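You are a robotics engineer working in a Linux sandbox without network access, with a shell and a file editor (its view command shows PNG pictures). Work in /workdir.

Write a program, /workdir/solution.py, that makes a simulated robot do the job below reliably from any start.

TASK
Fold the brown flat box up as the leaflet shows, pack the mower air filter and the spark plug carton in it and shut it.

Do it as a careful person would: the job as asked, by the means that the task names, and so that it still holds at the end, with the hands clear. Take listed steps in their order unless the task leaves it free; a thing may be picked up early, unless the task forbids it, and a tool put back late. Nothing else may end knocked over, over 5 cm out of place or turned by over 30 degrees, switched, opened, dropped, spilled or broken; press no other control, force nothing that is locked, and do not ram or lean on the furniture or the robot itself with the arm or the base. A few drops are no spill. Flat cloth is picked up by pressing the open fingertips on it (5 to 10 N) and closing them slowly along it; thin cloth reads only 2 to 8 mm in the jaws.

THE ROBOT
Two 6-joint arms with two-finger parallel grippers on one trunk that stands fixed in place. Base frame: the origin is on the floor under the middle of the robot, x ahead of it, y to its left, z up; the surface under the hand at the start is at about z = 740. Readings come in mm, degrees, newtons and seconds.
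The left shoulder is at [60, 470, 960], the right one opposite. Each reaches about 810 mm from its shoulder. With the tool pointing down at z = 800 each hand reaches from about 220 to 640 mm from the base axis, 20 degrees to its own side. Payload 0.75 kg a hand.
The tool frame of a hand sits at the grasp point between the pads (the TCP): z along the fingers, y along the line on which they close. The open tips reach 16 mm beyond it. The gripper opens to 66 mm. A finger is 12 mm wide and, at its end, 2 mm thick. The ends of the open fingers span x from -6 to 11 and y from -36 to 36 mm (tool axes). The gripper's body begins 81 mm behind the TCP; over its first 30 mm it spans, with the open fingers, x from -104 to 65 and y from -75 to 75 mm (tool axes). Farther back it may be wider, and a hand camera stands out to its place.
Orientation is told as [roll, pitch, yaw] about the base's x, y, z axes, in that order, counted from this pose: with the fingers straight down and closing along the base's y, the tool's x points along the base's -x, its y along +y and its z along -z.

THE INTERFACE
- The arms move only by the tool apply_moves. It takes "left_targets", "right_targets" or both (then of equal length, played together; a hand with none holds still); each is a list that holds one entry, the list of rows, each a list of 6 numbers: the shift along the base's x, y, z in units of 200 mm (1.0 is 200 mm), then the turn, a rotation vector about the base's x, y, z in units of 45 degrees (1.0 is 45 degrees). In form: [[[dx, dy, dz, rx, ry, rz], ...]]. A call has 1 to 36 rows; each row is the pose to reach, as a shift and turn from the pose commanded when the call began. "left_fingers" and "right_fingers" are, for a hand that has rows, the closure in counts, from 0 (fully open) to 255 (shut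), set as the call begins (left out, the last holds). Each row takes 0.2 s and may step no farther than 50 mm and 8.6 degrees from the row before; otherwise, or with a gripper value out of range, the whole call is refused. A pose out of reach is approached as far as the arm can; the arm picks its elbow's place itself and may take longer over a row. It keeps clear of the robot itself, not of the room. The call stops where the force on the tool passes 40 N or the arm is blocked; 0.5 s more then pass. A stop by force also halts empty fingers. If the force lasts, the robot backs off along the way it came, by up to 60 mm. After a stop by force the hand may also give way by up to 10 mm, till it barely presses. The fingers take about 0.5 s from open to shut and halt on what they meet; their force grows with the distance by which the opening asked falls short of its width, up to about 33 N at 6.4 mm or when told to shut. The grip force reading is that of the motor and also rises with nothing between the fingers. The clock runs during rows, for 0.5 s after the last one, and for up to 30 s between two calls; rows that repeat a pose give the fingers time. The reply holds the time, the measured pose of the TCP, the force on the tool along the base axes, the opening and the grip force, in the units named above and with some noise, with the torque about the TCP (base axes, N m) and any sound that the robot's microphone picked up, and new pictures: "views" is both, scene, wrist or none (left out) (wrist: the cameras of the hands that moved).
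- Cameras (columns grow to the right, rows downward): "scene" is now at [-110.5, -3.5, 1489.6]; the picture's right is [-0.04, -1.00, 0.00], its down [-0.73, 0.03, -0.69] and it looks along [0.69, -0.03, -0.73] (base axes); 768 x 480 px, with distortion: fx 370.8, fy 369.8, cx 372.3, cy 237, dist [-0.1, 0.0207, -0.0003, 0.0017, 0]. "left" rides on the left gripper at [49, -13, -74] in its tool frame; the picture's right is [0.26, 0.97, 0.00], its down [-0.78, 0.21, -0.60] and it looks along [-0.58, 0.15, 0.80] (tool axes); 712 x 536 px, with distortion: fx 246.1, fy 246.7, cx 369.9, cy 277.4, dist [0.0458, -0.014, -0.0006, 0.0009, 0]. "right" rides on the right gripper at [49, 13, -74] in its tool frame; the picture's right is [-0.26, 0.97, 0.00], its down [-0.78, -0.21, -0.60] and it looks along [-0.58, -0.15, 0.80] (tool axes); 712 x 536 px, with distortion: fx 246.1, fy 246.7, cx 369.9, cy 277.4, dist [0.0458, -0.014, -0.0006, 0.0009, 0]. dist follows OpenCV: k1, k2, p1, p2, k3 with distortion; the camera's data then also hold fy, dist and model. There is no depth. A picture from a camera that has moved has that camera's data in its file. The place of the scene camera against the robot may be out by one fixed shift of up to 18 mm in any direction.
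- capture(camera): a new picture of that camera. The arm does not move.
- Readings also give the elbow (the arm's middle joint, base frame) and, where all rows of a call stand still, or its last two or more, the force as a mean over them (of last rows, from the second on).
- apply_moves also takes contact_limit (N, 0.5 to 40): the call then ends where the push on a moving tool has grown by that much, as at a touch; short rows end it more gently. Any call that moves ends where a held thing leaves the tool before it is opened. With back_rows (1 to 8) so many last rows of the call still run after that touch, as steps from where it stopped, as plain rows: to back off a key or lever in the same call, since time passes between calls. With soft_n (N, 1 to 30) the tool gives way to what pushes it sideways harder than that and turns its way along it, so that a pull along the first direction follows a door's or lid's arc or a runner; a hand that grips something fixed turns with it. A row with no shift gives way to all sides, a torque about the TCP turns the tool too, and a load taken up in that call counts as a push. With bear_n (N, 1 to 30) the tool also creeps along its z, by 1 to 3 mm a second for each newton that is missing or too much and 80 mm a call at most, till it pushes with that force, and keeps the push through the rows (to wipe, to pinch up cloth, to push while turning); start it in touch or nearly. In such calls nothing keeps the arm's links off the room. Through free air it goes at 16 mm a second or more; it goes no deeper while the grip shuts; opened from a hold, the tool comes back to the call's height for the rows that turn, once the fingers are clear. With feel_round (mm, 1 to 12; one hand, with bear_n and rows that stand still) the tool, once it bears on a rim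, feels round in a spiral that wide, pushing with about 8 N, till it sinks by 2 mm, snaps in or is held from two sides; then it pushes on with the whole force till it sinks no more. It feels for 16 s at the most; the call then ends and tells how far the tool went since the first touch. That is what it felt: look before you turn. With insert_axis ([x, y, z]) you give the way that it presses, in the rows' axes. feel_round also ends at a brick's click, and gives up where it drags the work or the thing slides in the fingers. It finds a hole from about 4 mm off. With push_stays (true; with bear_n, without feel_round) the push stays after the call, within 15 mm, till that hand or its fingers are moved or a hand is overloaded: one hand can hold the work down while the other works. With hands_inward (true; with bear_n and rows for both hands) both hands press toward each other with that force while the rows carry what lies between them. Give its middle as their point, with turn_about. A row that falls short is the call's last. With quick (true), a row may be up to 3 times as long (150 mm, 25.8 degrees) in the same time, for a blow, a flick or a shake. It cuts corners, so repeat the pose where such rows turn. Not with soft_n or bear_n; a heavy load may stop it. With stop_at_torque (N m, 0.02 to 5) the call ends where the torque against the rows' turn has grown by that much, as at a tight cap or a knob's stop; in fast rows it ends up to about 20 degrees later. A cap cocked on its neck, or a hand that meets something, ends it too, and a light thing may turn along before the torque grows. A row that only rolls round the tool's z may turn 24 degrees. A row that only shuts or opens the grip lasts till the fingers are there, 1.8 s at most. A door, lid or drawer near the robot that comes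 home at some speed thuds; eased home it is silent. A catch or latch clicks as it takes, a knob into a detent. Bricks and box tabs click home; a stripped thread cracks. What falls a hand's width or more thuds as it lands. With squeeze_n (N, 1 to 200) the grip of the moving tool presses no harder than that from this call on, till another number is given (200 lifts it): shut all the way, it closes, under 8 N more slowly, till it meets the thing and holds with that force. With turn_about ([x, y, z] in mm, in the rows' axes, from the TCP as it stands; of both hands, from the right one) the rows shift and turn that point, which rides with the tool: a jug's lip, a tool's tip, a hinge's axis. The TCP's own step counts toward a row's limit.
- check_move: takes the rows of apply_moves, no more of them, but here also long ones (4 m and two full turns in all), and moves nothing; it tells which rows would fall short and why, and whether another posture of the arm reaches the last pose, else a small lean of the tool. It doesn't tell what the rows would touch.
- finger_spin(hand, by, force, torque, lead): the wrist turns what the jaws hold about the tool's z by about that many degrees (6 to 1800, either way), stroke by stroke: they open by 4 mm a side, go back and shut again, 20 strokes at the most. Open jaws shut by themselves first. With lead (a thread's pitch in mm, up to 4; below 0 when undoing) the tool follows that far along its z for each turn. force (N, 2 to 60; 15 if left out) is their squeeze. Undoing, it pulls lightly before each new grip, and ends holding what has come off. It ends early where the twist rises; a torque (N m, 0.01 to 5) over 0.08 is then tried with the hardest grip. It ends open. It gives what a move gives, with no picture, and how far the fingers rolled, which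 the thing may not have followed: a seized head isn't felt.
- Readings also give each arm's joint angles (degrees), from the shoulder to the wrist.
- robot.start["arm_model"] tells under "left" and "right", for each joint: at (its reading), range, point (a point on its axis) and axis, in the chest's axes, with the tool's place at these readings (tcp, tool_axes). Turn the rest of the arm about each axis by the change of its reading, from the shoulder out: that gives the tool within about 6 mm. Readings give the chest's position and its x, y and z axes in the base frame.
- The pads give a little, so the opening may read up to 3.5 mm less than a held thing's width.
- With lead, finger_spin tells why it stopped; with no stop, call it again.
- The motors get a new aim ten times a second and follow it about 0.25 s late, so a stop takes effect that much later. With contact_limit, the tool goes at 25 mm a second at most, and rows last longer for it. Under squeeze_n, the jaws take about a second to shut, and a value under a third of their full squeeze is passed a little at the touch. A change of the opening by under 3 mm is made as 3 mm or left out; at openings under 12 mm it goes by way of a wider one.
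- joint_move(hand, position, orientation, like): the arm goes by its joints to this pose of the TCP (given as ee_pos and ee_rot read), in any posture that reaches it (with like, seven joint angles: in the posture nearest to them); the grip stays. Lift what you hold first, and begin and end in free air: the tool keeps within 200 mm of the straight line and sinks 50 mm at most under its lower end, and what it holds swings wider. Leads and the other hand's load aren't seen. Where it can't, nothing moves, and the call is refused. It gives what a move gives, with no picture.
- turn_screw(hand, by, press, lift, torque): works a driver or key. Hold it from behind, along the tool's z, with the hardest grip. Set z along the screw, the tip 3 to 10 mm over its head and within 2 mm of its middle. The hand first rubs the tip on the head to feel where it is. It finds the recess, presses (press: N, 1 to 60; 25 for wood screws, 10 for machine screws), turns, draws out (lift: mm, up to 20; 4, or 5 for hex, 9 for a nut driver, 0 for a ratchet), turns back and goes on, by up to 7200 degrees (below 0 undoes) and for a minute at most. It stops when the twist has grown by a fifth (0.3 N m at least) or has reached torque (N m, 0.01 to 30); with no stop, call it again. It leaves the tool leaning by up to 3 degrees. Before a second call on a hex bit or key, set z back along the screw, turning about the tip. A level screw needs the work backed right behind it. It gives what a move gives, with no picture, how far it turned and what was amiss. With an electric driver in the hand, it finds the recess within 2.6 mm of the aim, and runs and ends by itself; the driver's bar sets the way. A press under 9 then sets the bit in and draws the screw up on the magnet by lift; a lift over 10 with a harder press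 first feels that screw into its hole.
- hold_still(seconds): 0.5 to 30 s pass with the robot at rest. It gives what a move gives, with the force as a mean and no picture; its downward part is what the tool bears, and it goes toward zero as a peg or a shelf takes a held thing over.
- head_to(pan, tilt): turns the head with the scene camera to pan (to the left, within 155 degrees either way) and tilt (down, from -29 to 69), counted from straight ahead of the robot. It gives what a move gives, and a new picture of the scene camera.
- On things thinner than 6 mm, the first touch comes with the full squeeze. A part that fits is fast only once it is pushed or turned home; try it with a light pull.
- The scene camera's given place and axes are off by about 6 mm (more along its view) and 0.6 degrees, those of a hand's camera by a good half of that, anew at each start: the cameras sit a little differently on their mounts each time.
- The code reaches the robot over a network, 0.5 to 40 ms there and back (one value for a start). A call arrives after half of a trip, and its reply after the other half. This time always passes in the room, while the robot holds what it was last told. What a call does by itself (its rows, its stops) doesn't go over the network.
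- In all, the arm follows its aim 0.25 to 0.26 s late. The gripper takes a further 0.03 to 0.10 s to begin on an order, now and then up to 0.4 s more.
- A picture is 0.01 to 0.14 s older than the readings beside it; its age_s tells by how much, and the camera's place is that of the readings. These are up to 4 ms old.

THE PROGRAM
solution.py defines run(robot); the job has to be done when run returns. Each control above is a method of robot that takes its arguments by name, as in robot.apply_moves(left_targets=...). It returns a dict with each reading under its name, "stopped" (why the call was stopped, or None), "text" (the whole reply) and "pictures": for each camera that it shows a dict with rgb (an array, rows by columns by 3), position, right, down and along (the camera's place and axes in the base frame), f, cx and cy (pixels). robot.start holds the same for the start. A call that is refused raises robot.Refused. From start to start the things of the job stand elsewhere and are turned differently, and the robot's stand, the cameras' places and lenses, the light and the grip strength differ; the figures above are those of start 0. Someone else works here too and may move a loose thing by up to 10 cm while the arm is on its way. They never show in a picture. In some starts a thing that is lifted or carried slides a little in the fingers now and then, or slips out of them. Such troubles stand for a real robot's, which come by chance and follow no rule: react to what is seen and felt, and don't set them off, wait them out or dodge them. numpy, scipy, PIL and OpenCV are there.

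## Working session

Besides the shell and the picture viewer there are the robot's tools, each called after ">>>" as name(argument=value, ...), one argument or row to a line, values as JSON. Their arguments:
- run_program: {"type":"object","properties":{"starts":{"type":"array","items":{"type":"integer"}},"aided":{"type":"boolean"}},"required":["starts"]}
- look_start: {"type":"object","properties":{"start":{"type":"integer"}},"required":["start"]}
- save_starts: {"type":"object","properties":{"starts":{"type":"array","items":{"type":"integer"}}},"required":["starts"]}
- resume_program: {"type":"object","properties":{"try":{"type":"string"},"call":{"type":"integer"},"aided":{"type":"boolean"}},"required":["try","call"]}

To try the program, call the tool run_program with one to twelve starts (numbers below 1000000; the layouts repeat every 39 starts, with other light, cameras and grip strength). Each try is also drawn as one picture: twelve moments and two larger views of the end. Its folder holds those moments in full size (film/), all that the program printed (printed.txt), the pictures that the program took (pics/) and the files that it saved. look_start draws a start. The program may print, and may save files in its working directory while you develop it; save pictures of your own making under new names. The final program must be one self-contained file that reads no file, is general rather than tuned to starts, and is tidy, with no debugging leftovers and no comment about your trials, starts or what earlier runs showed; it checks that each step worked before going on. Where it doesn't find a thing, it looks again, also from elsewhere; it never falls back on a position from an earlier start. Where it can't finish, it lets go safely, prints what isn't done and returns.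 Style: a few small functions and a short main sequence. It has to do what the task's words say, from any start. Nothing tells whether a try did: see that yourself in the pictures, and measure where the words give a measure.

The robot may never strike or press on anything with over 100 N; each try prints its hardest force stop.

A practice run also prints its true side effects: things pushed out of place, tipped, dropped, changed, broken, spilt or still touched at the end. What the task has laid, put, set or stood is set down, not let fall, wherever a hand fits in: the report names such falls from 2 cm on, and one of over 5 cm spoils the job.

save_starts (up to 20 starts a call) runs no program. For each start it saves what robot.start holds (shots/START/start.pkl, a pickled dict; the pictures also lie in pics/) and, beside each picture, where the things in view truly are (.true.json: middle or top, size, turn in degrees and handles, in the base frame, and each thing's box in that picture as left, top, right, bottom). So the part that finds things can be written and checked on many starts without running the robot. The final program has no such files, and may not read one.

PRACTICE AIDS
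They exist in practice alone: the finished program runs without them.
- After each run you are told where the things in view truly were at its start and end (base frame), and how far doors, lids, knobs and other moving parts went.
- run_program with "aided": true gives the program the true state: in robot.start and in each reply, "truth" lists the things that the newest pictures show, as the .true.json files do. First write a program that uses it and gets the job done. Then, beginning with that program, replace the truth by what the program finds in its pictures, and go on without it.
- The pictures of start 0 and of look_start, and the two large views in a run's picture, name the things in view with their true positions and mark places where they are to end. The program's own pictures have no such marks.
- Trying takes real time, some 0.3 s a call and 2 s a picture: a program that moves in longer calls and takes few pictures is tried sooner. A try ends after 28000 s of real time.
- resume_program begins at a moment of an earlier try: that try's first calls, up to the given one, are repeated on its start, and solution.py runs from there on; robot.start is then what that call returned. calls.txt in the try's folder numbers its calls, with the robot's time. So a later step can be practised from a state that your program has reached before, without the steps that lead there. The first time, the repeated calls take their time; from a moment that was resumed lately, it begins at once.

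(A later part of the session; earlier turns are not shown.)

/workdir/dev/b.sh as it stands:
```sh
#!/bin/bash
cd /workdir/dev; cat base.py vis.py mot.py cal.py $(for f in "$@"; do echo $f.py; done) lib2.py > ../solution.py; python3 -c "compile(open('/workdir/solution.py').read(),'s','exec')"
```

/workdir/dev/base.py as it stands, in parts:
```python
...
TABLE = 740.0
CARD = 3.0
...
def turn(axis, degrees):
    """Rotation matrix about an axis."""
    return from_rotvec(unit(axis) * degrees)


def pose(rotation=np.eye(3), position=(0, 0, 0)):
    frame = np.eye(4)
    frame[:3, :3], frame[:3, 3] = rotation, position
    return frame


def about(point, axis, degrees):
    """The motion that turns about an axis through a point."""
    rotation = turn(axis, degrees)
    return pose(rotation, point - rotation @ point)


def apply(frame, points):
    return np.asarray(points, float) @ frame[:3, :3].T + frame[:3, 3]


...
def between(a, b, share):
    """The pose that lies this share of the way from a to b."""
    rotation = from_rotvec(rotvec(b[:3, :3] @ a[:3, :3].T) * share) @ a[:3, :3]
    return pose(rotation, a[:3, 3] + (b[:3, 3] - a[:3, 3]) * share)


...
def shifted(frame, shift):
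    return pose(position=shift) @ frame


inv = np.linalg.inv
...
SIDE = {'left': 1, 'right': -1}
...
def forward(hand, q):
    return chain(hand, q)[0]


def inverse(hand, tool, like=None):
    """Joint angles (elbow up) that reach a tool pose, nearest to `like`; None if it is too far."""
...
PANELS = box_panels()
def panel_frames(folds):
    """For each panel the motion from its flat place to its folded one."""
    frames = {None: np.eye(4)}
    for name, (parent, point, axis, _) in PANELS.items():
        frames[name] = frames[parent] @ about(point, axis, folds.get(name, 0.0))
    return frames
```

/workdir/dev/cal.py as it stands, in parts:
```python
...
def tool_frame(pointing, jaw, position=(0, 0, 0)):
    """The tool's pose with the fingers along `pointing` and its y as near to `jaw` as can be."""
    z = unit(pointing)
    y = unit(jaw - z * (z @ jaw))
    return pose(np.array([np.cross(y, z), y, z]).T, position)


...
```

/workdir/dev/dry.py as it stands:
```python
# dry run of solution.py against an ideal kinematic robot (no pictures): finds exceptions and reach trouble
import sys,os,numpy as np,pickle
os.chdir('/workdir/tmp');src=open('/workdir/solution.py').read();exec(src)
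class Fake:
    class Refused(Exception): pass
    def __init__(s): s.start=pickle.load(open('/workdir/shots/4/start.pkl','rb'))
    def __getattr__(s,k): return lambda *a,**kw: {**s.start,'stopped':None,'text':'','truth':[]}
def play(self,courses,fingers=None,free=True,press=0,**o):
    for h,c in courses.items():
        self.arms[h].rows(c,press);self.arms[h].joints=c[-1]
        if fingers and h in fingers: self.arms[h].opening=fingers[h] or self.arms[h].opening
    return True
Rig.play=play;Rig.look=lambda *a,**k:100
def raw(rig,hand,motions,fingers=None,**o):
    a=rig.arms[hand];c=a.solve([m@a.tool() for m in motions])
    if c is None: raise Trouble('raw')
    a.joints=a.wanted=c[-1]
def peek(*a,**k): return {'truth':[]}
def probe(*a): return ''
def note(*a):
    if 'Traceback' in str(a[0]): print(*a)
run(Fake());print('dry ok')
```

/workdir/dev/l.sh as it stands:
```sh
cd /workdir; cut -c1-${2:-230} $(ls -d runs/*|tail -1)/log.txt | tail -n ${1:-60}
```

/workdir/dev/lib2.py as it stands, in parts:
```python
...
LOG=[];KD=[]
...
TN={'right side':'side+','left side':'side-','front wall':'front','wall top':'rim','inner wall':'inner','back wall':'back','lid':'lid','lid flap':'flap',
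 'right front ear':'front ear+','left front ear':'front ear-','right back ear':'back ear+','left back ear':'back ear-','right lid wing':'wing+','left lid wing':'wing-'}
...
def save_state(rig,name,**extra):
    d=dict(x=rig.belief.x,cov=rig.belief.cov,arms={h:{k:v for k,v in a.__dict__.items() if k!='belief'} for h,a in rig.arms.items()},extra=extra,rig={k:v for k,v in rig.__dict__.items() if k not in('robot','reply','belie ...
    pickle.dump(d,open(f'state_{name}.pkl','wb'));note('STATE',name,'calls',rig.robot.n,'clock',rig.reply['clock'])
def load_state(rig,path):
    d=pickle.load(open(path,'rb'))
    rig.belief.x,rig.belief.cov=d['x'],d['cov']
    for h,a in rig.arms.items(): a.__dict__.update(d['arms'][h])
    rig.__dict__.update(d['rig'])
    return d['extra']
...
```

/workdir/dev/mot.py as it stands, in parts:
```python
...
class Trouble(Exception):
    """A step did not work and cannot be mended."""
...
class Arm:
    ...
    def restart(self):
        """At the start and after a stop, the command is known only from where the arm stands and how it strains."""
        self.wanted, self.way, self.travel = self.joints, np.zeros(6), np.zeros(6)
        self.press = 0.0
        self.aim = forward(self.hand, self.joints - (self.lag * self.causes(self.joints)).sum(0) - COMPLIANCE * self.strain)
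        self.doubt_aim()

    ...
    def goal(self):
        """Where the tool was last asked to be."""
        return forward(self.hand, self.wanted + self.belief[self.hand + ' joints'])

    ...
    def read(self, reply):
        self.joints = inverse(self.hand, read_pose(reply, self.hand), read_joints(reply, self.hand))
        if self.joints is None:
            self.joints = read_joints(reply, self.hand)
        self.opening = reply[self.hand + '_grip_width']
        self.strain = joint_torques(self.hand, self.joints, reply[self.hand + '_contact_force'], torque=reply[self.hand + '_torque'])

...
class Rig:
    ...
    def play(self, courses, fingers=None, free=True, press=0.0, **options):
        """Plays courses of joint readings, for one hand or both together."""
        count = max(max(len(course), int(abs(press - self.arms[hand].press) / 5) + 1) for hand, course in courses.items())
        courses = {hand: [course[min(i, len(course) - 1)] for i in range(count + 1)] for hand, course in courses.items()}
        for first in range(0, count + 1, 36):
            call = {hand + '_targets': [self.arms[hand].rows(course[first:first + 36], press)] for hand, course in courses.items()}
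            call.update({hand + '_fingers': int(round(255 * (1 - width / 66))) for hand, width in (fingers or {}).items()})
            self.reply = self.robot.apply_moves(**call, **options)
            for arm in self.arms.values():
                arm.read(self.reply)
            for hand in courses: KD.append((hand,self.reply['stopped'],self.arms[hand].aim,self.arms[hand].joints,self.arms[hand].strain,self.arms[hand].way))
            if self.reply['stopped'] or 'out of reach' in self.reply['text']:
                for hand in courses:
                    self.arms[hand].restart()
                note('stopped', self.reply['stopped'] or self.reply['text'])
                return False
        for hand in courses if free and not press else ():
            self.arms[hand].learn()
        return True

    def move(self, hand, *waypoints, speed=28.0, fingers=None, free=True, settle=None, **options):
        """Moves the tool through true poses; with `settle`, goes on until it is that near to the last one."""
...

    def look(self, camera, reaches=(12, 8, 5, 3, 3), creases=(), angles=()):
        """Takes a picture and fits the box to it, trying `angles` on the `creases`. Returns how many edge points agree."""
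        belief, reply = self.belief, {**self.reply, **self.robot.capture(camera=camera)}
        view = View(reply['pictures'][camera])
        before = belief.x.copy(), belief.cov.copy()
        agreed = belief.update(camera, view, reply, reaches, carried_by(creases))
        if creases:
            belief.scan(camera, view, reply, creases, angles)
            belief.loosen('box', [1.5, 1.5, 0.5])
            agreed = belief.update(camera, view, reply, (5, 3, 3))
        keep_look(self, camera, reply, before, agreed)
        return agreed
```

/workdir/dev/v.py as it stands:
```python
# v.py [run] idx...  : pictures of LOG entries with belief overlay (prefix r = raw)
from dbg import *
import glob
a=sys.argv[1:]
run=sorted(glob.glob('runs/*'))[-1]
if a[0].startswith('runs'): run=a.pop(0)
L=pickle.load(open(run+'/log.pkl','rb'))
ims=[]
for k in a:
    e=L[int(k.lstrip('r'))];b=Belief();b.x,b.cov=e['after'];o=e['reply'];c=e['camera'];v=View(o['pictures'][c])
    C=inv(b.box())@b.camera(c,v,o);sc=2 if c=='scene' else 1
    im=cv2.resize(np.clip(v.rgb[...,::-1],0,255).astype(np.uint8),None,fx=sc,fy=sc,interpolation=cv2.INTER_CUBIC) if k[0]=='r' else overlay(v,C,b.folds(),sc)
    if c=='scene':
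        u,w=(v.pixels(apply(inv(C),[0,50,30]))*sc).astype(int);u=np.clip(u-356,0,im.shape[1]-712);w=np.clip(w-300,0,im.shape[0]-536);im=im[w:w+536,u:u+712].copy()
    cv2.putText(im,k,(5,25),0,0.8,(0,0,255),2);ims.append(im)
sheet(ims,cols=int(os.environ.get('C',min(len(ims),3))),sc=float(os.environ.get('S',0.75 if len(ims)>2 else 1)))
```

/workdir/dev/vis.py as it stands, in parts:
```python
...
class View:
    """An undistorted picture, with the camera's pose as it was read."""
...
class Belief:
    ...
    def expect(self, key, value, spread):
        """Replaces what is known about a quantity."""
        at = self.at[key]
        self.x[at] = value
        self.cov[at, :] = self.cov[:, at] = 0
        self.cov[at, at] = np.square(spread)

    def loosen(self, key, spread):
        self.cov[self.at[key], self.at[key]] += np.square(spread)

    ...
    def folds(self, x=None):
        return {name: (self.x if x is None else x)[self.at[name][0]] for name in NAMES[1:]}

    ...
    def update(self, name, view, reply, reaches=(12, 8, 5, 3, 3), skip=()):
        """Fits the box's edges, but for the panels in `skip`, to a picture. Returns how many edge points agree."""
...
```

>>> resume_program(
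  try="runs/022_start4",
  call=34,
  aided=true,
)

```text
start 4: the program ran to its end; ended at 186 s after 66 calls; force stops 2, the hardest at 44 N; side effects: none; picture: runs/029_start4/film.png
truly, at the start (base frame, mm): brown flat box middle [303.0, 89.0, 741.0], turned 20.0 degrees; mower air filter middle [387.0, -162.0, 750.0], turned -9.0 degrees; brown flat box inside top [302.0, 91.0, 743.0], turned 20.0 degrees; spark plug carton middle [323.0, -303.0, 751.0], turned -81.0 degrees; brown flat box right side middle [412.0, 129.0, 741.0], turned to 0.0 degrees (shut 90.0, open 0.0); brown flat box front wall middle [340.0, -11.0, 741.0], turned to -0.0 degrees (shut 90.0, open 0.0); brown flat box wall top middle [349.0, -37.0, 741.0], turned to -0.0 degrees (shut 90.0, open 0.0); brown flat box right front ear middle [449.0, 28.0, 741.0], turned to -0.0 degrees (shut 90.0, open 0.0); brown flat box back wall middle [266.0, 189.0, 741.0], turned to -0.0 degrees (shut 90.0, open 0.0); brown flat box inner wall middle [359.0, -62.0, 741.0], turned to -0.0 degrees (shut 90.0, open 0.0); brown flat box left side middle [194.0, 49.0, 741.0], turned to 0.0 degrees (shut 90.0, open 0.0); brown flat box right back ear middle [375.0, 228.0, 741.0], turned to 0.0 degrees (shut 90.0, open 0.0); brown flat box left front ear middle [231.0, -52.0, 741.0], turned to -0.0 degrees (shut 90.0, open 0.0); leaflet middle [635.0, 157.0, 873.0], turned -86.0 degrees; brown flat box lid middle [231.0, 284.0, 741.0], turned to -0.0 degrees (shut 90.0, open 0.0); brown flat box right lid wing middle [330.0, 323.0, 741.0], turned to 0.0 degrees (shut 90.0, open 0.0)
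truly, at the end (base frame, mm): brown flat box middle [317.0, 175.0, 741.0], turned 21.0 degrees; mower air filter middle [387.0, -162.0, 750.0], turned -9.0 degrees; brown flat box inside top [316.0, 176.0, 743.0], turned 21.0 degrees; spark plug carton middle [323.0, -303.0, 751.0], turned -81.0 degrees; brown flat box right side middle [405.0, 209.0, 766.0], turned to 83.3 degrees (shut 90.0, open 0.0); brown flat box right front ear middle [444.0, 109.0, 766.0], turned to -0.1 degrees (shut 90.0, open 0.0); brown flat box right back ear middle [366.0, 308.0, 766.0], turned to 0.3 degrees (shut 90.0, open 0.0); brown flat box front wall middle [356.0, 76.0, 742.0], turned to 0.7 degrees (shut 90.0, open 0.0); brown flat box back wall middle [278.0, 274.0, 742.0], turned to 0.0 degrees (shut 90.0, open 0.0); brown flat box wall top middle [366.0, 50.0, 742.0], turned to 0.3 degrees (shut 90.0, open 0.0); brown flat box inner wall middle [376.0, 24.0, 743.0], turned to 0.3 degrees (shut 90.0, open 0.0); brown flat box left side middle [209.0, 132.0, 742.0], turned to 0.3 degrees (shut 90.0, open 0.0); leaflet middle [635.0, 157.0, 873.0], turned -86.0 degrees; brown flat box right lid wing middle [338.0, 409.0, 742.0], turned to 0.0 degrees (shut 90.0, open 0.0); brown flat box lid middle [241.0, 368.0, 742.0], turned to -0.0 degrees (shut 90.0, open 0.0); brown flat box left front ear middle [248.0, 32.0, 742.0], turned to 0.4 degrees (shut 90.0, open 0.0)
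truly, parts that move: brown flat box right side turns from 90 (shut) to 0 (open) degrees: 0 at the start, 0 to 140.3 on the way, 83.3 at the end; brown flat box front wall turns from 90 (shut) to 0 (open) degrees: -0 at the start, -0 to 0.8 on the way, 0.7 at the end; brown flat box wall top turns from 90 (shut) to 0 (open) degrees: -0 at the start, -0 to 0.3 on the way, 0.3 at the end; brown flat box right front ear turns from 90 (shut) to 0 (open) degrees: -0 at the start, -11.9 to -0 on the way, -0.1 at the end; brown flat box back wall turns from 90 (shut) to 0 (open) degrees: -0 at the start, -1.5 to 0.3 on the way, 0 at the end; brown flat box inner wall turns from 90 (shut) to 0 (open) degrees: -0 at the start, -0 to 0.3 on the way, 0.3 at the end; brown flat box left side turns from 90 (shut) to 0 (open) degrees: 0 at the start, 0 to 0.3 on the way, 0.3 at the end; brown flat box right back ear turns from 90 (shut) to 0 (open) degrees: 0 at the start, -11.9 to 0.3 on the way, 0.3 at the end
```

```bash
cd /workdir; dev/l.sh 120 170 | grep -v "P 0 F"
```

```text
l tips [-10.3  -1.    3. ] [55.1 -1.   0.2] z [ -2.5  -0.1 -57.2] err [ 0.4 -1.   1.5] P 24 F [ 1. -1. 21.] w 65.5 0.0 t 77.8
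l tips [-8.3 -0.6  3.1] [49.7 -0.9  0.4] z [ -2.7  -0.2 -57.2] err [ 1.6 -0.7  0.2] P 24 F [ 7. -7. 15.] w 58.1 14.6 t 79.3
l tips [-7.9  0.1  3.4] [45.7 -0.4 21.3] z [ 18.2  -0.3 -54.3] err [ 4.  -0.  -0.4] P 24 F [ 4. -3. 26.] w 56.5 14.5 t 81.9
PEEK 0 lean 18 81.9 [334.0, 177.0, 741.0] 21 t0 side+=25.7
PEEK 1 held 81.9 [334.0, 176.0, 741.0] 21 t0 side+=25.8
l tips [-10.6   0.5   3.2] [52.   0.5 23.8] z [ 17.9  -0.3 -54.4] err [ 1.4  0.6 -0.7] P 10 F [-2.  5. 12.] w 65.9 0.1 t 93.7
scan ['side+'] 6:-5 9:-1 12:-1 15:-0 18:0 21:-3 24:-8
LOOK 2 left 76 (345, 0.596442035158873) [332.5 171.1  20.5] side+=18 | TRUE [332.0, 176.0, 742.0] 21 t0 side+=10.2
PEEK 3  98.0 [332.0, 176.0, 742.0] 21 t0 side+=10.2
LOOK 4 left 84 (345, 0.1588543641987396) [332.6 172.3  20.5] side+=10 | TRUE [332.0, 176.0, 742.0] 21 t0 side+=10.2
l tips [-9.   1.3  2.6] [57.1  1.2  1.3] z [ -1.1  -0.  -57.3] err [0.  1.2 0.7] P 24 F [ 0. -0. 25.] w 66.1 0.2 t 105.2
l tips [-8.9  1.4  2.4] [47.7  1.3  1.3] z [ -1.1   0.3 -57.3] err [-0.6  1.3 -0.2] P 24 F [ 4. -3. 18.] w 56.7 9.1 t 106.9
l tips [-8.9  1.5  2.7] [43.6  1.4 19.2] z [ 17.2   0.2 -54.7] err [ 0.7  1.4 -0.7] P 24 F [ 2. -1. 26.] w 55.1 9.1 t 109.2
PEEK 5 lean 17 109.2 [332.0, 176.0, 741.0] 21 t0 side+=32.9
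l tips [-6.2  1.2  3.5] [35.   1.6 32.6] z [ 33.2  -0.  -46.7] err [ 4.   1.4 -1.5] P 24 F [ 0.  4. 27.] w 50.4 7.8 t 111.4
PEEK 6 lean 35 111.4 [332.0, 176.0, 741.0] 21 t0 side+=52.0
l tips [-2.8  1.4  4.3] [25.1  2.2 41.4] z [ 45.8   0.1 -34.4] err [10.   1.8 -1.4] P 24 F [ 7.  3. 28.] w 46.4 8.8 t 113.5
PEEK 7 lean 52 113.5 [332.0, 176.0, 741.0] 21 t0 side+=68.4
l tips [-2.2  1.5  5.4] [23.9  2.2 40.3] z [ 45.9   0.2 -34.3] err [10.9  1.8  0.1] P 24 F [ 7.  3. 30.] w 43.6 18.7 t 115.1
PEEK 8 nut 115.1 [328.0, 175.0, 741.0] 21 t0 side+=65.5
PEEK 9 held 115.1 [328.0, 174.0, 741.0] 21 t0 side+=65.6
stopped stopped in row 1 (left hand): the force on the tool passed its limit at 44 N (the readings are from after the stop); the commanded pose is now the measured one
l tips [-5.7 -0.   3.4] [31.7 -0.3 55.4] z [ 46.5  -0.1 -33.5] err [-0.8 -0.6 -1.3] P 10 F [-4.  4. 14.] w 64.1 0.1 t 132.7
scan ['side+'] 24:-10 27:-3 30:0 33:-1 36:-3
LOOK 10 left 87 (382, 0.5022538865952074) [327.4 169.6  20.7] side+=32 | TRUE [326.0, 177.0, 741.0] 21 t0 front=0.8 side+=35.1
PEEK 11  138.2 [326.0, 177.0, 741.0] 21 t0 front=0.8 side+=35.1
LOOK 12 left 88 (377, 0.3073877248044719) [327.1 172.8  20.6] front=1 side+=35 | TRUE [326.0, 177.0, 741.0] 21 t0 front=0.8 side+=35.1
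l tips [-15.4  -0.9   2.4] [50.7 -1.   1.8] z [ -0.5  -0.3 -57.3] err [ 1.4 -0.9  0.9] P 24 F [ 3. -3. 23.] w 66.1 0.1 t 146.8
l tips [-15.2  -1.2   2.3] [37.7 -1.2  1.6] z [ -0.8  -0.1 -57.3] err [-0.8 -1.2  0.1] P 24 F [ 4. -7. 16.] w 52.9 8.5 t 148.6
l tips [-14.8  -0.9   2.6] [26.8 -1.  16. ] z [ 17.6  -0.3 -54.5] err [-0.7 -0.8 -1.6] P 24 F [-1. -1. 24.] w 43.7 7.5 t 151.0
PEEK 13 lean 17 151.0 [327.0, 177.0, 741.0] 21 t0 front=0.8 side+=67.9
l tips [-13.3  -1.1   3.2] [ 0.5 -1.2 12.9] z [ 32.9  -0.4 -46.9] err [-3.8 -1.  -8. ] P 24 F [-7.  0. 22.] w 16.9 1.0 t 153.2
PEEK 14 lean 35 153.2 [327.0, 177.0, 741.0] 21 t0 side+=116.1
stopped stopped in row 9 (left hand): the force on the tool passed its limit at 40 N (the readings are from after the stop); the commanded pose is now the measured one
PEEK 15 lean 52 156.6 [326.0, 177.0, 741.0] 21 t0 side+=138.7 front ear+=-9.2 back ear+=-9.2
l tips [-10.3  -0.9   6.3] [-8.7 -0.9  8.3] z [ 45.7  -0.3 -34.6] err [12.4 -0.8  2. ] P 24 F [14.  4. 34.] w 2.5 17.4 t 158.3
PEEK 16 nut 158.3 [323.0, 175.0, 741.0] 21 t0 side+=139.0 front ear+=-9.1 back ear+=-9.1
PEEK 17 held 158.3 [321.0, 174.0, 741.0] 22 t0 side+=140.3 front ear+=-11.9 back ear+=-11.9
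STATE grip calls 56 clock 158.3
l tips [-18.2   0.1   3.3] [-8.1 -0.1 16.6] z [ 45.5   0.1 -34.8] err [ 3.9 -0.  -1.5] P 10 F [ 3. -4. 10.] w 16.7 0.0 t 175.2
l tips [-18.6  -0.1   3.3] [ 0.1 -0.4 28. ] z [ 45.7  -0.  -34.6] err [ 2.8 -0.3 -2.2] P 10 F [ 2. -5. 11.] w 31.0 0.1 t 176.5
l tips [-19.   -0.4   3.3] [ 8.1 -0.9 38.9] z [ 45.6  -0.  -34.7] err [ 1.6 -0.6 -3. ] P 10 F [ 2. -3. 12.] w 44.8 0.1 t 177.8
l tips [-18.9  -0.3   3.4] [17.  -1.  50.1] z [ 45.4  -0.2 -34.9] err [ 1.3 -0.6 -3.6] P 10 F [ 1. -4. 11.] w 58.9 0.1 t 179.1
l tips [-18.8  -0.3   3.3] [20.  -1.1 53.9] z [ 45.5  -0.3 -34.8] err [ 0.6 -0.6 -4.6] P 10 F [ 1. -2. 13.] w 63.7 0.1 t 180.2
scan ['side+'] 84:0
LOOK 18 left 71 (344, 0.75030545166832) [318.3 171.1  20.5] front=1 side+=84 | TRUE [317.0, 175.0, 741.0] 21 t0 side+=83.3
PEEK 19  185.7 [317.0, 175.0, 741.0] 21 t0 side+=83.3
LOOK 20 left 61 (342, 0.805008087090998) [317.4 171.8  20.8] side+=84 | TRUE [317.0, 175.0, 741.0] 21 t0 side+=83.3
STATE b calls 66 clock 185.7
```

```bash
cd /workdir
python3 dev/v.py r18 10
```

```text
(no output)
```

View /workdir/tmp/v.png

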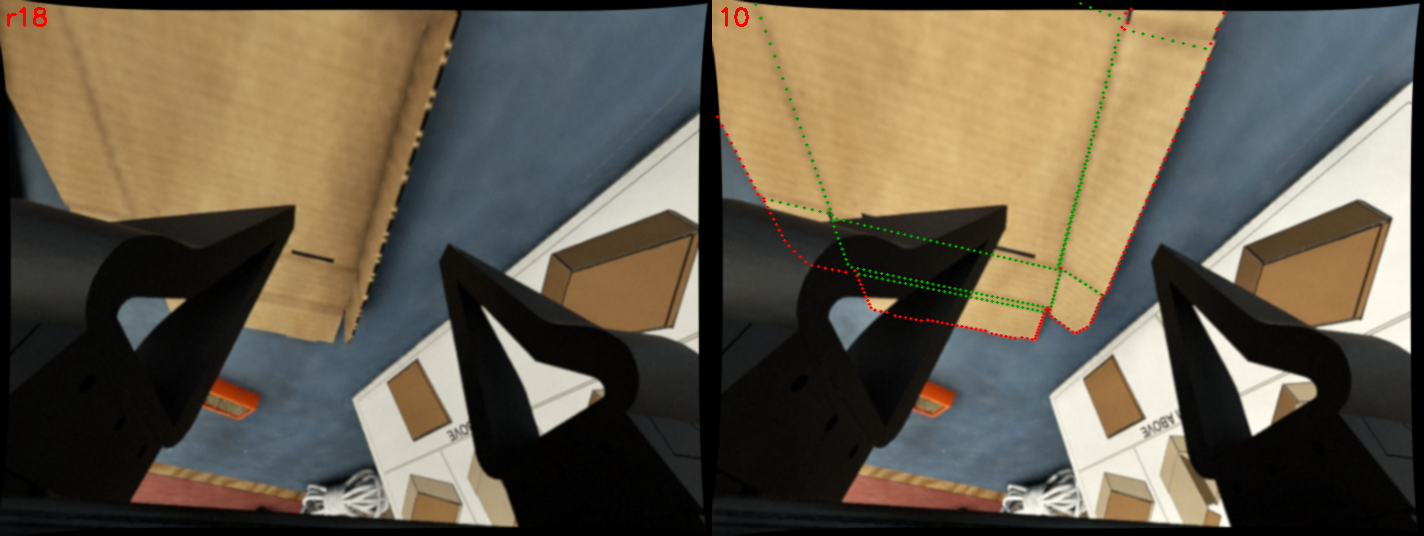

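```bash
cd /workdir && cp dev/fold.py dev/fold_old.py && cat > dev/fold.py <<'E'


# ---------------------------------------------------------------- handling card

PAD = np.array([3.8, 0, 16])  # the middle of the shut fingers' end, in the tool's frame
CLEAR = TABLE + 110  # a height for the fingertips that clears the box while its lid lies flat


def sind(degrees):
    return np.sin(np.radians(degrees))


def cosd(degrees):
    return np.cos(np.radians(degrees))


def tip(opening, finger):
    """The end of one finger (-1 or 1) in the tool's frame."""
    return PAD + Y * finger * (opening / 2 + 2)


def placed(frame, local, point):
    """The pose, turned as `frame`, that puts a point of the tool on a place."""
    return pose(frame[:3, :3], np.asarray(point, float) - frame[:3, :3] @ local)


def raised(tool, height=CLEAR):
    return shifted(tool, Z * max(0.0, height - apply(tool, PAD)[2]))


def crease_frame(name, along=0.0):
    """A frame on a flat panel's crease, in the box's frame: x points out over the panel, z up."""
    _, point, axis, _ = PANELS[name]
    outward = np.cross(Z, axis)
    return pose(np.array([outward, np.cross(Z, outward), Z]).T, point + np.abs(axis) * along)


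def panel_pose(rig, name, **folds):
    """The motion from a panel's place in the flat box to its place in the room."""
    return rig.belief.box() @ panel_frames({**rig.belief.folds(), **folds})[name]


def bearing(force):
    """Options of a move that keeps pressing straight down."""
    return dict(press=force, bear_n=force, push_stays=True, insert_axis=[0, 0, -1])


def bear(rig, hand, tool, contact, force):
    """Sets a point of the tool down on what lies under it at this pose, and bears on it."""
    arm = rig.arms[hand]
    arm.contact = contact
    rig.move(hand, shifted(tool, Z * 6), settle=2.0)
    rig.move(hand, tool, speed=3, free=False)
    rig.move(hand, tool, press=force)


def lift_off(rig, hand, height=45.0):
    """Ends a press by going straight up."""
    arm = rig.arms[hand]
    rig.move(hand, shifted(arm.goal(), Z * height), speed=10, free=False)
    arm.restart()


def watch(rig, hand, creases=(), angles=(), spread=(6, 6, 2)):
    rig.belief.loosen('box', spread)
    n = rig.look(hand, (28, 16, 9, 5, 3), creases, angles)
    cl(rig, hand)
    return n


def hold_down(rig, hand, point, lean, force):
    """Presses the shut fingers, leaning toward their own arm, on a point of the box's bottom plane."""
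    frame = tool_frame([0, -SIDE[hand] * sind(lean), -cosd(lean)], -SIDE[hand] * -X)
    tool = rig.belief.box() @ placed(frame, PAD, [*point, CARD])
    rig.swing(hand, raised(tool), fingers=0)
    bear(rig, hand, tool, PAD, force)
    rig.move(hand, tool, **bearing(force))


def pinch(rig, name, along, flip, width, angle, inset, top, hand='left'):
    """Raises a panel with one hand: the inner fingertip holds the card down inside the crease, the outer finger
    bears on the panel's edge, and the hand leans over to `top` degrees. A steep panel is then squeezed flat."""
    arm, first = rig.arms[hand], angle < 6
    crease = rig.C = rig.belief.box() @ crease_frame(name, along)
    span = inset + width * cosd(angle) + CARD / 2 * sind(angle)
    opening, lean = min(max(span + 8, inset + 20), 66), -2.8 if first else -1.0
    force, squeeze = (24, 16) if first else (21, 11)
    frame = tool_frame([sind(lean), 0, -cosd(lean)], flip * X)
    tool = crease @ placed(frame, tip(opening, -flip), [-inset - 2, 0, CARD / 2])
    rig.swing(hand, raised(tool, TABLE + 25 + width * sind(angle)), fingers=opening)
    bear(rig, hand, tool, tip(opening, -flip), force)
    rig.move(hand, shifted(tool, crease[:3, 0] * (span - opening) / 2), fingers=0, squeeze_n=squeeze, speed=1, **bearing(force))
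    steps = round(top / 16)
    for _ in range(steps):
        arm.contact, start, step = tip(arm.opening, -flip), arm.goal(), (top - lean) / steps
        arc = [shifted(about(apply(start, arm.contact), crease[:3, 1], -a) @ start, -0.1 * a * crease[:3, 0])
               for a in np.linspace(0, step, 4)[1:]]
        if not rig.move(hand, *arc, speed=6, **bearing(force)):
            break
        peek(rig, hand)
    if arm.opening < 0.75 * width:
        rig.move(hand, arm.goal(), fingers=0, squeeze_n=22, **bearing(force))
        peek(rig, hand, 'nut')
    rig.robot.hold_still(seconds=15 if arm.opening < 0.75 * width else 6)
    peek(rig, hand, 'held')
    rig.move(hand, arm.goal(), **bearing(10))
    while arm.opening < 62:
        opening = min(66, arm.opening + 14)
        rig.move(hand, shifted(arm.goal(), flip * arm.goal()[:3, 1] * (opening - arm.opening) / 2), fingers=opening, **bearing(10))
    lift_off(rig, hand)
    rig.move(hand, raised(placed(tool, PAD, apply(arm.tool(), PAD))))


def crease_up(rig, name, along, flip, width, wanted, inset=18, top=49):
    """Pinches a panel up, again and again, until it rests at `wanted` degrees or more."""
    for _ in range(8):
        angle = rig.belief[name]
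        if angle >= wanted:
            return
        if angle < 6:
            pinch(rig, name, along, flip, width, angle, min(60 - width, 12), 18)
        else:
            pinch(rig, name, along, flip, width, angle, min(inset, 57 - width * cosd(angle)), top)
        watch(rig, 'left', [name], np.arange(0, 120, 3.0))
    raise Trouble(f'the {name} does not stay up')


def face_grip(rig, name, point, pointing, flip):
    """The tool's pose for a grip on both faces of a panel; point and pointing are given in the flat box."""
    return panel_pose(rig, name) @ placed(tool_frame(pointing, flip * Z), PAD, [*point, CARD / 2])


def take_wall(rig, hand, tool, squeeze=25):
    rig.swing(hand, raised(tool), fingers=26)
    rig.move(hand, shifted(tool, -tool[:3, 2] * 30), tool, settle=1.5)
    rig.move(hand, tool, fingers=0, squeeze_n=squeeze, free=False)
    return 0.5 < rig.arms[hand].opening < 5


def leave_wall(rig, hand):
    arm = rig.arms[hand]
    rig.move(hand, arm.goal(), fingers=24, free=False)
    rig.move(hand, shifted(arm.goal(), -arm.goal()[:3, 2] * 35), raised(arm.goal()), free=False)


def carry_box(rig, x, y, yaw):
    """Slides the box to a place by its far side wall."""
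    tool = face_grip(rig, 'side+', (120, 0), -X, -1)
    note('grip', take_wall(rig, 'left', tool))
    box = rig.belief.box()
    rig.move('left', *[between(box, pose(turn(Z, yaw), [x, y, TABLE]), share) @ inv(box) @ tool for share in (0.25, 0.5, 0.75, 1)], speed=8, settle=1.5)
    rig.belief.expect('box', [x, y, yaw], [3, 3, 2])
    leave_wall(rig, 'left')
    watch(rig, 'left')


def fold_ear(rig, name, over=150):
    s, end = (1 if name[-1] == '+' else -1), (1 if name.startswith('back') else -1)
    arm, start = rig.arms['left'], rig.belief[name]
    crease = panel_pose(rig, 'side' + name[-1]) @ crease_frame(name)

    def arc(tool, first, last):
        return [about(crease[:3, 3], -crease[:3, 1], a - start) @ tool for a in np.linspace(first, last, int(abs(last - first) / 10) + 2)]
    grips = [face_grip(rig, name, (s * 121, end * 110), -s * X, flip) for flip in (1, -1)]
    tool = min(grips, key=lambda tool: abs(inverse('left', arc(tool, start, over / 2)[-1])[5]))
    rig.C = rig.belief.box()
    note('grip', take_wall(rig, 'left', tool))
    rig.move('left', *arc(tool, start, over), speed=10, free=False)
    peek(rig, 'left')
    rig.robot.hold_still(seconds=15)
    rig.move('left', *arc(tool, over, 0.6 * over), speed=10, free=False)
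    rig.belief.expect(name, 0.6 * over, 5)
    leave_wall(rig, 'left')
    watch(rig, 'left')
E
python3 - <<'E'
s=open('/workdir/dev/mot.py').read()
s=s.replace('''    def look(self, camera''','''    def swing(self, hand, tool, fingers=None):
        """Goes to a pose in free air by turning each joint evenly, and never lower than the move's ends."""
        arm, zero = self.arms[hand], self.belief[hand + ' joints']
        end = inverse(hand, tool)
        if end is None:
            raise Trouble(f'the {hand} arm cannot reach')
        start = arm.goal()
        path = [placed(forward(hand, arm.wanted + zero + (end - arm.wanted - zero) * share), PAD,
                       apply(start, PAD) + (apply(tool, PAD) - apply(start, PAD)) * [share, share, 0]
                       + Z * (apply(tool, PAD) - apply(start, PAD))[2] * (share ** 4 if tool[2, 3] < start[2, 3] else 1 - (1 - share) ** 4))
                for share in np.linspace(0, 1, 11)[1:]]
        return self.move(hand, *path, fingers=fingers)

    def look(self, camera''')
open('/workdir/dev/mot.py','w').write(s)
E
cat > dev/e15.py <<'E'
def main(rig):
    load_state(rig,'/workdir/runs/029_start4/state_b.pkl')
    carry_box(rig,352,200,0)
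    crease_up(rig,'side-',0,-1,49.2,78)
    save_state(rig,'c')
E
cat >> dev/dry.py <<'E'
E
python3 - <<'E'
s=open('/workdir/dev/dry.py').read()
s=s.replace("def probe(*a): return ''","""def probe(*a): return ''
def cl(*a): pass
def watch(rig,hand,creases=(),*a,**k):
    for c in creases: rig.belief.expect(c,rig.belief[c]*2.2+10,1)""")
s=s.replace("or self.arms[h].opening","or min(self.arms[h].opening,45 if 'bear_n' in o else 2)")
open('/workdir/dev/dry.py','w').write(s)
E
dev/b.sh h2 fold e15 && python3 dev/dry.py; tail -3 runs/029_start4/calls.txt | cut -c1-150
```

```text
dry ok
98 185.7 s capture
99 186.1 s capture
100 186.1 s capture
```

```bash
cd /workdir && cat > dev/h2.py <<'E'

def cheat(rig,o,box=True):
    """set crease angles (and rough box pose) from truth (dev)"""
    for t in o['truth']:
        if t['name'][15:] in TN: rig.belief.expect(TN[t['name'][15:]],t['now'],1.0 if abs(t['now'])>2 else 1e-3)
        if t['name']=='brown flat box' and box: rig.belief.expect('box',[*t['centre'][:2],t['yaw']],[3,3,1])
def cl(rig,hand):
    o=LOG[-1]['reply']
    if 'truth' not in o: return
    cheat(rig,o);n=rig.belief.update(hand,View(o['pictures'][hand]),o,(10,5,3,3))
    LOG[-1]['cheat']=(rig.belief.x.copy(),rig.belief.cov.copy())
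    note('  cheat',n,rig.belief['box'])
E
dev/b.sh h2 fold e15 && python3 dev/dry.py
```

```text
dry ok
```

>>> resume_program(
  try="runs/029_start4",
  call=100,
  aided=true,
)

```text
start 4: the program ran to its end; ended at 380 s after 161 calls; force stops 2, the hardest at 44 N; side effects: none; picture: runs/030_start4/film.png
truly, at the start (base frame, mm): brown flat box middle [303.0, 89.0, 741.0], turned 20.0 degrees; mower air filter middle [387.0, -162.0, 750.0], turned -9.0 degrees; brown flat box inside top [302.0, 91.0, 743.0], turned 20.0 degrees; spark plug carton middle [323.0, -303.0, 751.0], turned -81.0 degrees; brown flat box right side middle [412.0, 129.0, 741.0], turned to 0.0 degrees (shut 90.0, open 0.0); brown flat box front wall middle [340.0, -11.0, 741.0], turned to -0.0 degrees (shut 90.0, open 0.0); brown flat box wall top middle [349.0, -37.0, 741.0], turned to -0.0 degrees (shut 90.0, open 0.0); brown flat box right front ear middle [449.0, 28.0, 741.0], turned to -0.0 degrees (shut 90.0, open 0.0); brown flat box back wall middle [266.0, 189.0, 741.0], turned to -0.0 degrees (shut 90.0, open 0.0); brown flat box inner wall middle [359.0, -62.0, 741.0], turned to -0.0 degrees (shut 90.0, open 0.0); brown flat box left side middle [194.0, 49.0, 741.0], turned to 0.0 degrees (shut 90.0, open 0.0); brown flat box right back ear middle [375.0, 228.0, 741.0], turned to 0.0 degrees (shut 90.0, open 0.0); brown flat box left front ear middle [231.0, -52.0, 741.0], turned to -0.0 degrees (shut 90.0, open 0.0); leaflet middle [635.0, 157.0, 873.0], turned -86.0 degrees; brown flat box lid middle [231.0, 284.0, 741.0], turned to -0.0 degrees (shut 90.0, open 0.0); brown flat box right lid wing middle [330.0, 323.0, 741.0], turned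 to 0.0 degrees (shut 90.0, open 0.0)
truly, at the end (base frame, mm): brown flat box middle [361.0, 193.0, 742.0], turned 2.0 degrees; mower air filter middle [387.0, -162.0, 750.0], turned -9.0 degrees; brown flat box inside top [361.0, 195.0, 743.0], turned 2.0 degrees; spark plug carton middle [323.0, -303.0, 751.0], turned -81.0 degrees; brown flat box left side middle [245.0, 188.0, 741.0], turned to -0.0 degrees (shut 90.0, open 0.0); brown flat box left front ear middle [249.0, 81.0, 742.0], turned to 0.4 degrees (shut 90.0, open 0.0); brown flat box left back ear middle [241.0, 294.0, 742.0], turned to 0.8 degrees (shut 90.0, open 0.0); brown flat box front wall middle [365.0, 87.0, 742.0], turned to 0.1 degrees (shut 90.0, open 0.0); brown flat box back wall middle [357.0, 299.0, 741.0], turned to -0.0 degrees (shut 90.0, open 0.0); brown flat box wall top middle [366.0, 59.0, 742.0], turned to 0.3 degrees (shut 90.0, open 0.0); brown flat box inner wall middle [367.0, 31.0, 742.0], turned to 0.3 degrees (shut 90.0, open 0.0); brown flat box right side middle [456.0, 197.0, 766.0], turned to 82.8 degrees (shut 90.0, open 0.0); brown flat box right front ear middle [460.0, 89.0, 766.0], turned to -0.1 degrees (shut 90.0, open 0.0); brown flat box left lid wing middle [247.0, 399.0, 742.0], turned to 0.2 degrees (shut 90.0, open 0.0); brown flat box right back ear middle [451.0, 302.0, 766.0], turned to 0.3 degrees (shut 90.0, open 0.0); brown flat box lid middle [353.0, 400.0, 741.0], turned to 0.0 degrees (shut 90.0, open 0.0)
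truly, parts that move: brown flat box right side turns from 90 (shut) to 0 (open) degrees: 0 at the start, 0 to 140.3 on the way, 82.8 at the end; brown flat box front wall turns from 90 (shut) to 0 (open) degrees: -0 at the start, -0 to 0.8 on the way, 0.1 at the end; brown flat box wall top turns from 90 (shut) to 0 (open) degrees: -0 at the start, -0 to 0.3 on the way, 0.3 at the end; brown flat box right front ear turns from 90 (shut) to 0 (open) degrees: -0 at the start, -11.9 to -0 on the way, -0.1 at the end; brown flat box back wall turns from 90 (shut) to 0 (open) degrees: -0 at the start, -1.5 to 0.3 on the way, -0 at the end; brown flat box inner wall turns from 90 (shut) to 0 (open) degrees: -0 at the start, -0 to 0.3 on the way, 0.3 at the end; brown flat box left side turns from 90 (shut) to 0 (open) degrees: 0 at the start, 0 to 0.3 on the way, -0 at the end; brown flat box right back ear turns from 90 (shut) to 0 (open) degrees: 0 at the start, -11.9 to 0.3 on the way, 0.3 at the end
```

```bash
cd /workdir; dev/l.sh 150 150 | grep -v "P 0 F\|P 10 F"
```

```text
chest position: [-0.0, -0.0, 960.2]
chest axes: [[1.0, 0.0, 0.0], [0.0, 1.0, 0.0], [0.0, 0.0, 1.0]]
head pan, tilt: [3.0, 54.0]
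stops so far: 11, the hardest at 44 N
PEEK 24 nut 369.2 [361.0, 193.0, 742.0] 2 t0 side+=82.8 back ear-=0.8
PEEK 25 held 369.2 [361.0, 193.0, 742.0] 2 t0 side+=82.8 back ear-=0.8
stopped stopped in row 1 (left hand): the arm was blocked (hand on the robot's body); the commanded pose is now the measured one
stopped clock: 371.7
left_ee_pos: [248.0, 195.6, 761.8]
left_ee_rot: [1.0, 1.3, -84.8]
left_contact_force: [2.5, 0.0, 4.4]
left_still pressing with: 10
left_torque: [0.0, 0.52, -0.08]
left_grip_width: 14.0
left_grasp_force: 0.1
left_joint angles: [56.5, 22.9, 0.0, 124.1, -2.7, 33.7, -26.1]
left_elbow: [155.0, 326.9, 1213.1]
left hand out of reach, approached as far as the arm can: row 1 (row 1: the arm would meet the robot's body; short by 2.0 mm and 0.0 degrees)
right_ee_pos: [346.8, -394.5, 1006.4]
right_ee_rot: [1.9, -2.9, -0.5]
right_contact_force: [0.5, -0.7, 0.0]
right_torque: [0.0, -0.03, -0.01]
right_grip_width: 66.1
right_grasp_force: 0.1
right_joint angles: [13.9, -12.9, 0.0, 114.4, 1.2, 75.2, 14.0]
right_elbow: [51.2, -471.8, 1266.0]
left joints allow a turn about the tool's z of: [150.0, -200.0]
chest position: [-0.0, -0.0, 960.2]
chest axes: [[1.0, 0.0, 0.0], [0.0, 1.0, 0.0], [0.0, 0.0, 1.0]]
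head pan, tilt: [3.0, 54.0]
stops so far: 13, the hardest at 44 N
stopped clock: 372.9
left_ee_pos: [248.0, 195.1, 761.8]
left_ee_rot: [1.0, 1.1, -84.9]
left_contact_force: [2.9, 1.1, 5.9]
left_still pressing with: 10
left_torque: [-0.13, 0.82, -0.19]
left_grip_width: 28.1
left_grasp_force: 0.0
left_joint angles: [56.5, 22.9, 0.0, 124.2, -2.7, 33.5, -26.3]
left_elbow: [155.0, 326.9, 1213.1]
left hand out of reach, approached as far as the arm can: row 1 (row 1: the arm would meet the robot's body; short by 1.0 mm and 0.0 degrees)
right_ee_pos: [346.8, -394.5, 1006.4]
right_ee_rot: [1.9, -2.9, -0.5]
right_contact_force: [0.0, -0.6, 0.7]
right_torque: [0.0, 0.02, 0.01]
right_grip_width: 66.1
right_grasp_force: 0.0
right_joint angles: [13.9, -12.9, 0.0, 114.4, 1.2, 75.2, 14.0]
right_elbow: [51.2, -471.8, 1266.0]
left joints allow a turn about the tool's z of: [150.0, -200.0]
chest position: [-0.0, -0.0, 960.2]
chest axes: [[1.0, 0.0, 0.0], [0.0, 1.0, 0.0], [0.0, 0.0, 1.0]]
head pan, tilt: [3.0, 54.0]
stops so far: 13, the hardest at 44 N
stopped clock: 373.9
left_ee_pos: [249.0, 194.1, 762.5]
left_ee_rot: [1.7, 0.1, -84.9]
left_contact_force: [5.5, -2.1, 12.2]
left_still pressing with: 10
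left_torque: [0.1, 1.36, -0.2]
left_grip_width: 41.9
left_grasp_force: 0.2
left_joint angles: [56.5, 22.5, 0.0, 124.8, -2.9, 32.1, -26.0]
left_elbow: [153.9, 327.9, 1213.9]
left hand out of reach, approached as far as the arm can: row 2 (row 2: the arm would meet the robot's body; short by 5.0 mm and 0.0 degrees)
right_ee_pos: [346.8, -394.5, 1006.4]
right_ee_rot: [1.9, -2.9, -0.5]
right_contact_force: [0.6, -0.5, -0.2]
right_torque: [-0.02, 0.02, 0.03]
right_grip_width: 66.1
right_grasp_force: 0.1
right_joint angles: [13.9, -12.9, 0.0, 114.4, 1.2, 75.2, 14.0]
right_elbow: [51.2, -471.8, 1266.0]
left joints allow a turn about the tool's z of: [150.0, -200.0]
chest position: [-0.0, -0.0, 960.2]
chest axes: [[1.0, 0.0, 0.0], [0.0, 1.0, 0.0], [0.0, 0.0, 1.0]]
head pan, tilt: [3.0, 54.0]
stops so far: 13, the hardest at 44 N
stopped clock: 374.8
left_ee_pos: [249.3, 193.2, 763.2]
left_ee_rot: [2.2, -0.2, -85.1]
left_contact_force: [6.8, 2.1, 11.7]
left_still pressing with: 10
left_torque: [-0.14, 1.37, -0.42]
left_grip_width: 56.0
left_grasp_force: 0.1
left_joint angles: [56.7, 22.3, 0.0, 125.0, -3.5, 31.6, -25.5]
left_elbow: [153.0, 329.1, 1215.1]
left hand out of reach, approached as far as the arm can: row 2 (row 2: the arm would meet the robot's body; short by 3.0 mm and 0.0 degrees)
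right_ee_pos: [346.8, -394.5, 1006.4]
right_ee_rot: [1.9, -2.9, -0.5]
right_contact_force: [0.5, 0.4, 0.5]
right_torque: [0.01, -0.01, -0.01]
right_grip_width: 66.1
right_grasp_force: 0.0
right_joint angles: [13.9, -12.9, 0.0, 114.4, 1.2, 75.2, 14.0]
right_elbow: [51.2, -471.8, 1266.0]
left joints allow a turn about the tool's z of: [30.0, -200.0]
chest position: [-0.0, -0.0, 960.2]
chest axes: [[1.0, 0.0, 0.0], [0.0, 1.0, 0.0], [0.0, 0.0, 1.0]]
head pan, tilt: [3.0, 54.0]
stops so far: 13, the hardest at 44 N
stopped clock: 375.7
left_ee_pos: [250.1, 192.8, 763.7]
left_ee_rot: [2.7, -1.0, -84.8]
left_contact_force: [6.9, 1.3, 10.3]
left_still pressing with: 10
left_torque: [-0.06, 1.24, -0.42]
left_grip_width: 66.1
left_grasp_force: 0.1
left_joint angles: [56.7, 21.9, 0.0, 125.5, -3.8, 30.5, -25.0]
left_elbow: [152.1, 330.0, 1215.8]
left hand out of reach, approached as far as the arm can: row 2 (row 2: the arm would meet the robot's body; short by 3.0 mm and 0.0 degrees)
right_ee_pos: [346.8, -394.5, 1006.4]
right_ee_rot: [1.9, -2.9, -0.5]
right_contact_force: [-0.3, 0.7, 0.0]
right_torque: [-0.06, -0.01, 0.01]
right_grip_width: 66.1
right_grasp_force: 0.0
right_joint angles: [13.9, -12.9, 0.0, 114.4, 1.2, 75.2, 14.0]
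right_elbow: [51.2, -471.8, 1266.0]
left joints allow a turn about the tool's z of: [10.0, -130.0]
chest position: [-0.0, -0.0, 960.2]
chest axes: [[1.0, 0.0, 0.0], [0.0, 1.0, 0.0], [0.0, 0.0, 1.0]]
head pan, tilt: [3.0, 54.0]
stops so far: 13, the hardest at 44 N
scan ['side-'] 0:-2 3:-1 6:0 9:-0 12:-6
LOOK 26 left 107 (381, 0.4009723279776076) [361.8 191.8   1.5] side+=83 side-=5 back ear-=1 | TRUE [361.0, 193.0, 742.0] 2 t0 side+=82.8 back ear-=0.8
  cheat 112 [361.7 191.9   1.6]
Traceback (most recent call last):
  File "solution.py", line 978, in run
    try: main(rig)
         ~~~~^^^^^
  File "solution.py", line 927, in main
    crease_up(rig,'side-',0,-1,49.2,78)
    ~~~~~~~~~^^^^^^^^^^^^^^^^^^^^^^^^^^
  File "solution.py", line 874, in crease_up
    raise Trouble(f'the {name} does not stay up')
<run_path>.Trouble: the side- does not stay up
```

```bash
cd /workdir && grep -n "^l tips\|^PEEK\|^LOOK\|^grip\|out of reach\|^stopped st\|^left_ee" runs/030_start4/log.txt | head -42 | cut -c1-170; sed -i "s/note('stopped', self.reply\['stopped'\] or self.reply\['text'\])/note('stopped', self.reply['stopped'] or [l for l in self.reply['text'].splitlines() if 'out of reach' in l])/" dev/mot.py
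```

```text
1:l tips [-19.7  -1.5 109.4] [  6.1  -1.3 106.4] z [ -6.6   0.1 -56.9] err [-0.5 -0.4 -0.6] P 0 F [-4.  6. -1.] w 25.9 0.0 t 187.9
2:l tips [-19.6   0.   30.5] [ 6.1  0.2 27.5] z [ -6.5   0.  -56.9] err [-0.5  1.1  0.7] P 0 F [ 1. -1.  2.] w 25.9 0.0 t 190.0
3:l tips [-8.8 -0.9 28. ] [-6.5 -0.9 27.7] z [ -6.2  -0.  -57. ] err [-1.4  0.2 -0.5] P 0 F [0. 1. 8.] w 2.3 16.1 t 190.9
4:grip True
5:l tips [ 28.3 -19.3  28.7] [ 30.2 -20.   28.5] z [ -6.2   2.2 -56.9] err [0.8 0.7 0.3] P 0 F [-7.  7.  0.] w 2.0 29.9 t 193.0
6:l tips [ 18.6 -15.3  29.9] [ 40.8 -23.6  27.2] z [ -6.1   2.3 -56.9] err [1.1 0.8 0.2] P 0 F [-2.  3. -0.] w 23.9 0.0 t 194.0
7:l tips [ 18.3 -15.9 106.5] [ 40.6 -24.2 103.8] z [ -5.9   2.6 -56.9] err [ 0.9  0.1 -3.3] P 0 F [-0.  0. -4.] w 23.9 0.0 t 196.1
8:LOOK 0 left 49 (350, 0.28576591804925594) [352.  199.6   0.6] side+=84 | TRUE [351.0, 203.0, 742.0] 1 t0 side+=83.0
10:stopped stopped in row 12 (left hand): the arm was blocked (arm near the robot's body); the commanded pose is now the measured one
11:l tips [52.8  1.4 26.7] [-12.6   1.1  29.2] z [ -2.3  -0.7 -57.3] err [0. 0. 0.] P 0 F [ 2. -2. -3.] w 65.5 0.0 t 199.1
13:left_ee_pos: [240.4, 205.5, 778.8]
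14:left_ee_rot: [1.0, 2.0, -84.9]
21:left hand out of reach, approached as far as the arm can: row 1 (row 1: the arm would meet the robot's body; short by 5.0 mm and 0.0 degrees)
35:l tips [53.2  1.7 20.7] [-12.2   1.3  23.2] z [ -2.2  -0.9 -57.2] err [0. 0. 0.] P 0 F [ 0. -1.  3.] w 65.5 0.1 t 199.8
37:left_ee_pos: [240.1, 205.4, 778.6]
38:left_ee_rot: [1.0, 2.0, -85.0]
45:left hand out of reach, approached as far as the arm can: row 1 (row 1: the arm would meet the robot's body; short by 11.0 mm and 1.0 degrees)
59:l tips [53.5  1.7 20.5] [-11.9   1.5  23. ] z [ -2.2  -0.9 -57.2] err [0. 0. 0.] P 0 F [ 0. -0.  2.] w 65.5 0.0 t 200.5
61:left_ee_pos: [240.1, 205.4, 778.6]
62:left_ee_rot: [1.0, 2.0, -85.0]
69:left hand out of reach, approached as far as the arm can: row 1 (row 1: the arm would meet the robot's body; short by 18.0 mm and 1.0 degrees)
83:l tips [53.5  1.7 20.5] [-11.9   1.5  23. ] z [ -2.2  -0.9 -57.2] err [0. 0. 0.] P 0 F [ 0. -1.  2.] w 65.5 0.0 t 201.3
85:left_ee_pos: [240.5, 204.7, 778.3]
86:left_ee_rot: [1.1, 1.8, -84.8]
94:left hand out of reach, approached as far as the arm can: row 1 (row 1: the arm would meet the robot's body; short by 9.0 mm and 1.0 degrees)
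108:l tips [43.2  2.6 20.5] [-2.4  2.2 22.4] z [ -2.3  -0.7 -57.2] err [0. 0. 0.] P 0 F [-1.  2.  2.] w 45.7 0.0 t 202.1
109:l tips [14.8 -1.3  2.3] z [ 17.5  -1.  -54.6] err [ -2.1  -3.6 -28. ] P 24 F [ 0. -8. 27.] w 0.0 0.1 t 204.6
110:PEEK 1  204.6 [347.0, 203.0, 742.0] 1 t0 side+=82.9
111:l tips [14.8 -1.3  2.3] z [ 17.5  -1.  -54.6] err [ -2.1  -3.6 -28. ] P 24 F [ 0. -8. 28.] w 0.0 0.2 t 205.6
112:PEEK 2 nut 205.6 [347.0, 203.0, 742.0] 1 t0 side+=82.9
113:PEEK 3 held 205.6 [347.0, 202.0, 742.0] 1 t0 side+=82.9
114:l tips [16.2 -1.   2.4] z [ 18.1  -1.3 -54.4] err [ -1.   -3.2 -27.9] P 10 F [ 1. -6. 11.] w 0.2 0.1 t 222.4
115:l tips [27.9 -0.4  6.8] [14.8 -0.6  2.4] z [ 18.1  -1.1 -54.4] err [ -2.4  -2.8 -28. ] P 10 F [-7. -0. 11.] w 13.9 0.1 t 223.7
116:l tips [39.5  0.5 10.8] [13.3  0.2  2.3] z [ 17.8  -0.8 -54.5] err [ -3.9  -2.1 -28.1] P 10 F [-7.  1. 12.] w 27.5 0.0 t 225.1
117:l tips [52.2  1.5 15.1] [12.6  0.9  2.4] z [ 17.5  -0.9 -54.6] err [ -4.4  -1.2 -28.1] P 10 F [-7.  1. 11.] w 41.6 0.0 t 226.4
118:l tips [64.5  2.2 19.3] [11.7  1.6  2.5] z [ 17.4  -0.5 -54.6] err [ -5.3  -0.8 -28.2] P 10 F [-8.  4. 10.] w 55.4 0.1 t 227.7
119:stopped stopped in row 2 (left hand): the arm was blocked (hand on something outside); the commanded pose is now the measured one
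120:l tips [73.4  2.9 22.4] [11.4  2.   2.3] z [ 17.7  -0.4 -54.5] err [0. 0. 0.] P 0 F [-0. -0.  5.] w 65.2 0.1 t 228.6
121:l tips [72.1  5.  68.1] [ 9.8  4.  48. ] z [ 17.5  -0.2 -54.5] err [-1.4  2.   0.7] P 0 F [ 1. -0. -5.] w 65.5 0.0 t 230.7
122:l tips [ 70.7   7.7 112.7] [  5.3   8.2 116.5] z [ -3.3   0.5 -57.2] err [-2.9  3.3  6.1] P 0 F [-3.  6. -2.] w 65.5 0.0 t 232.8
124:LOOK 4 left 107 (394, 0.20323347619586862) [352.5 199.3   0.5] side+=83 side-=3 | TRUE [351.0, 200.0, 742.0] 1 t0 side+=82.9
127:left_ee_pos: [235.2, 205.3, 802.3]
```

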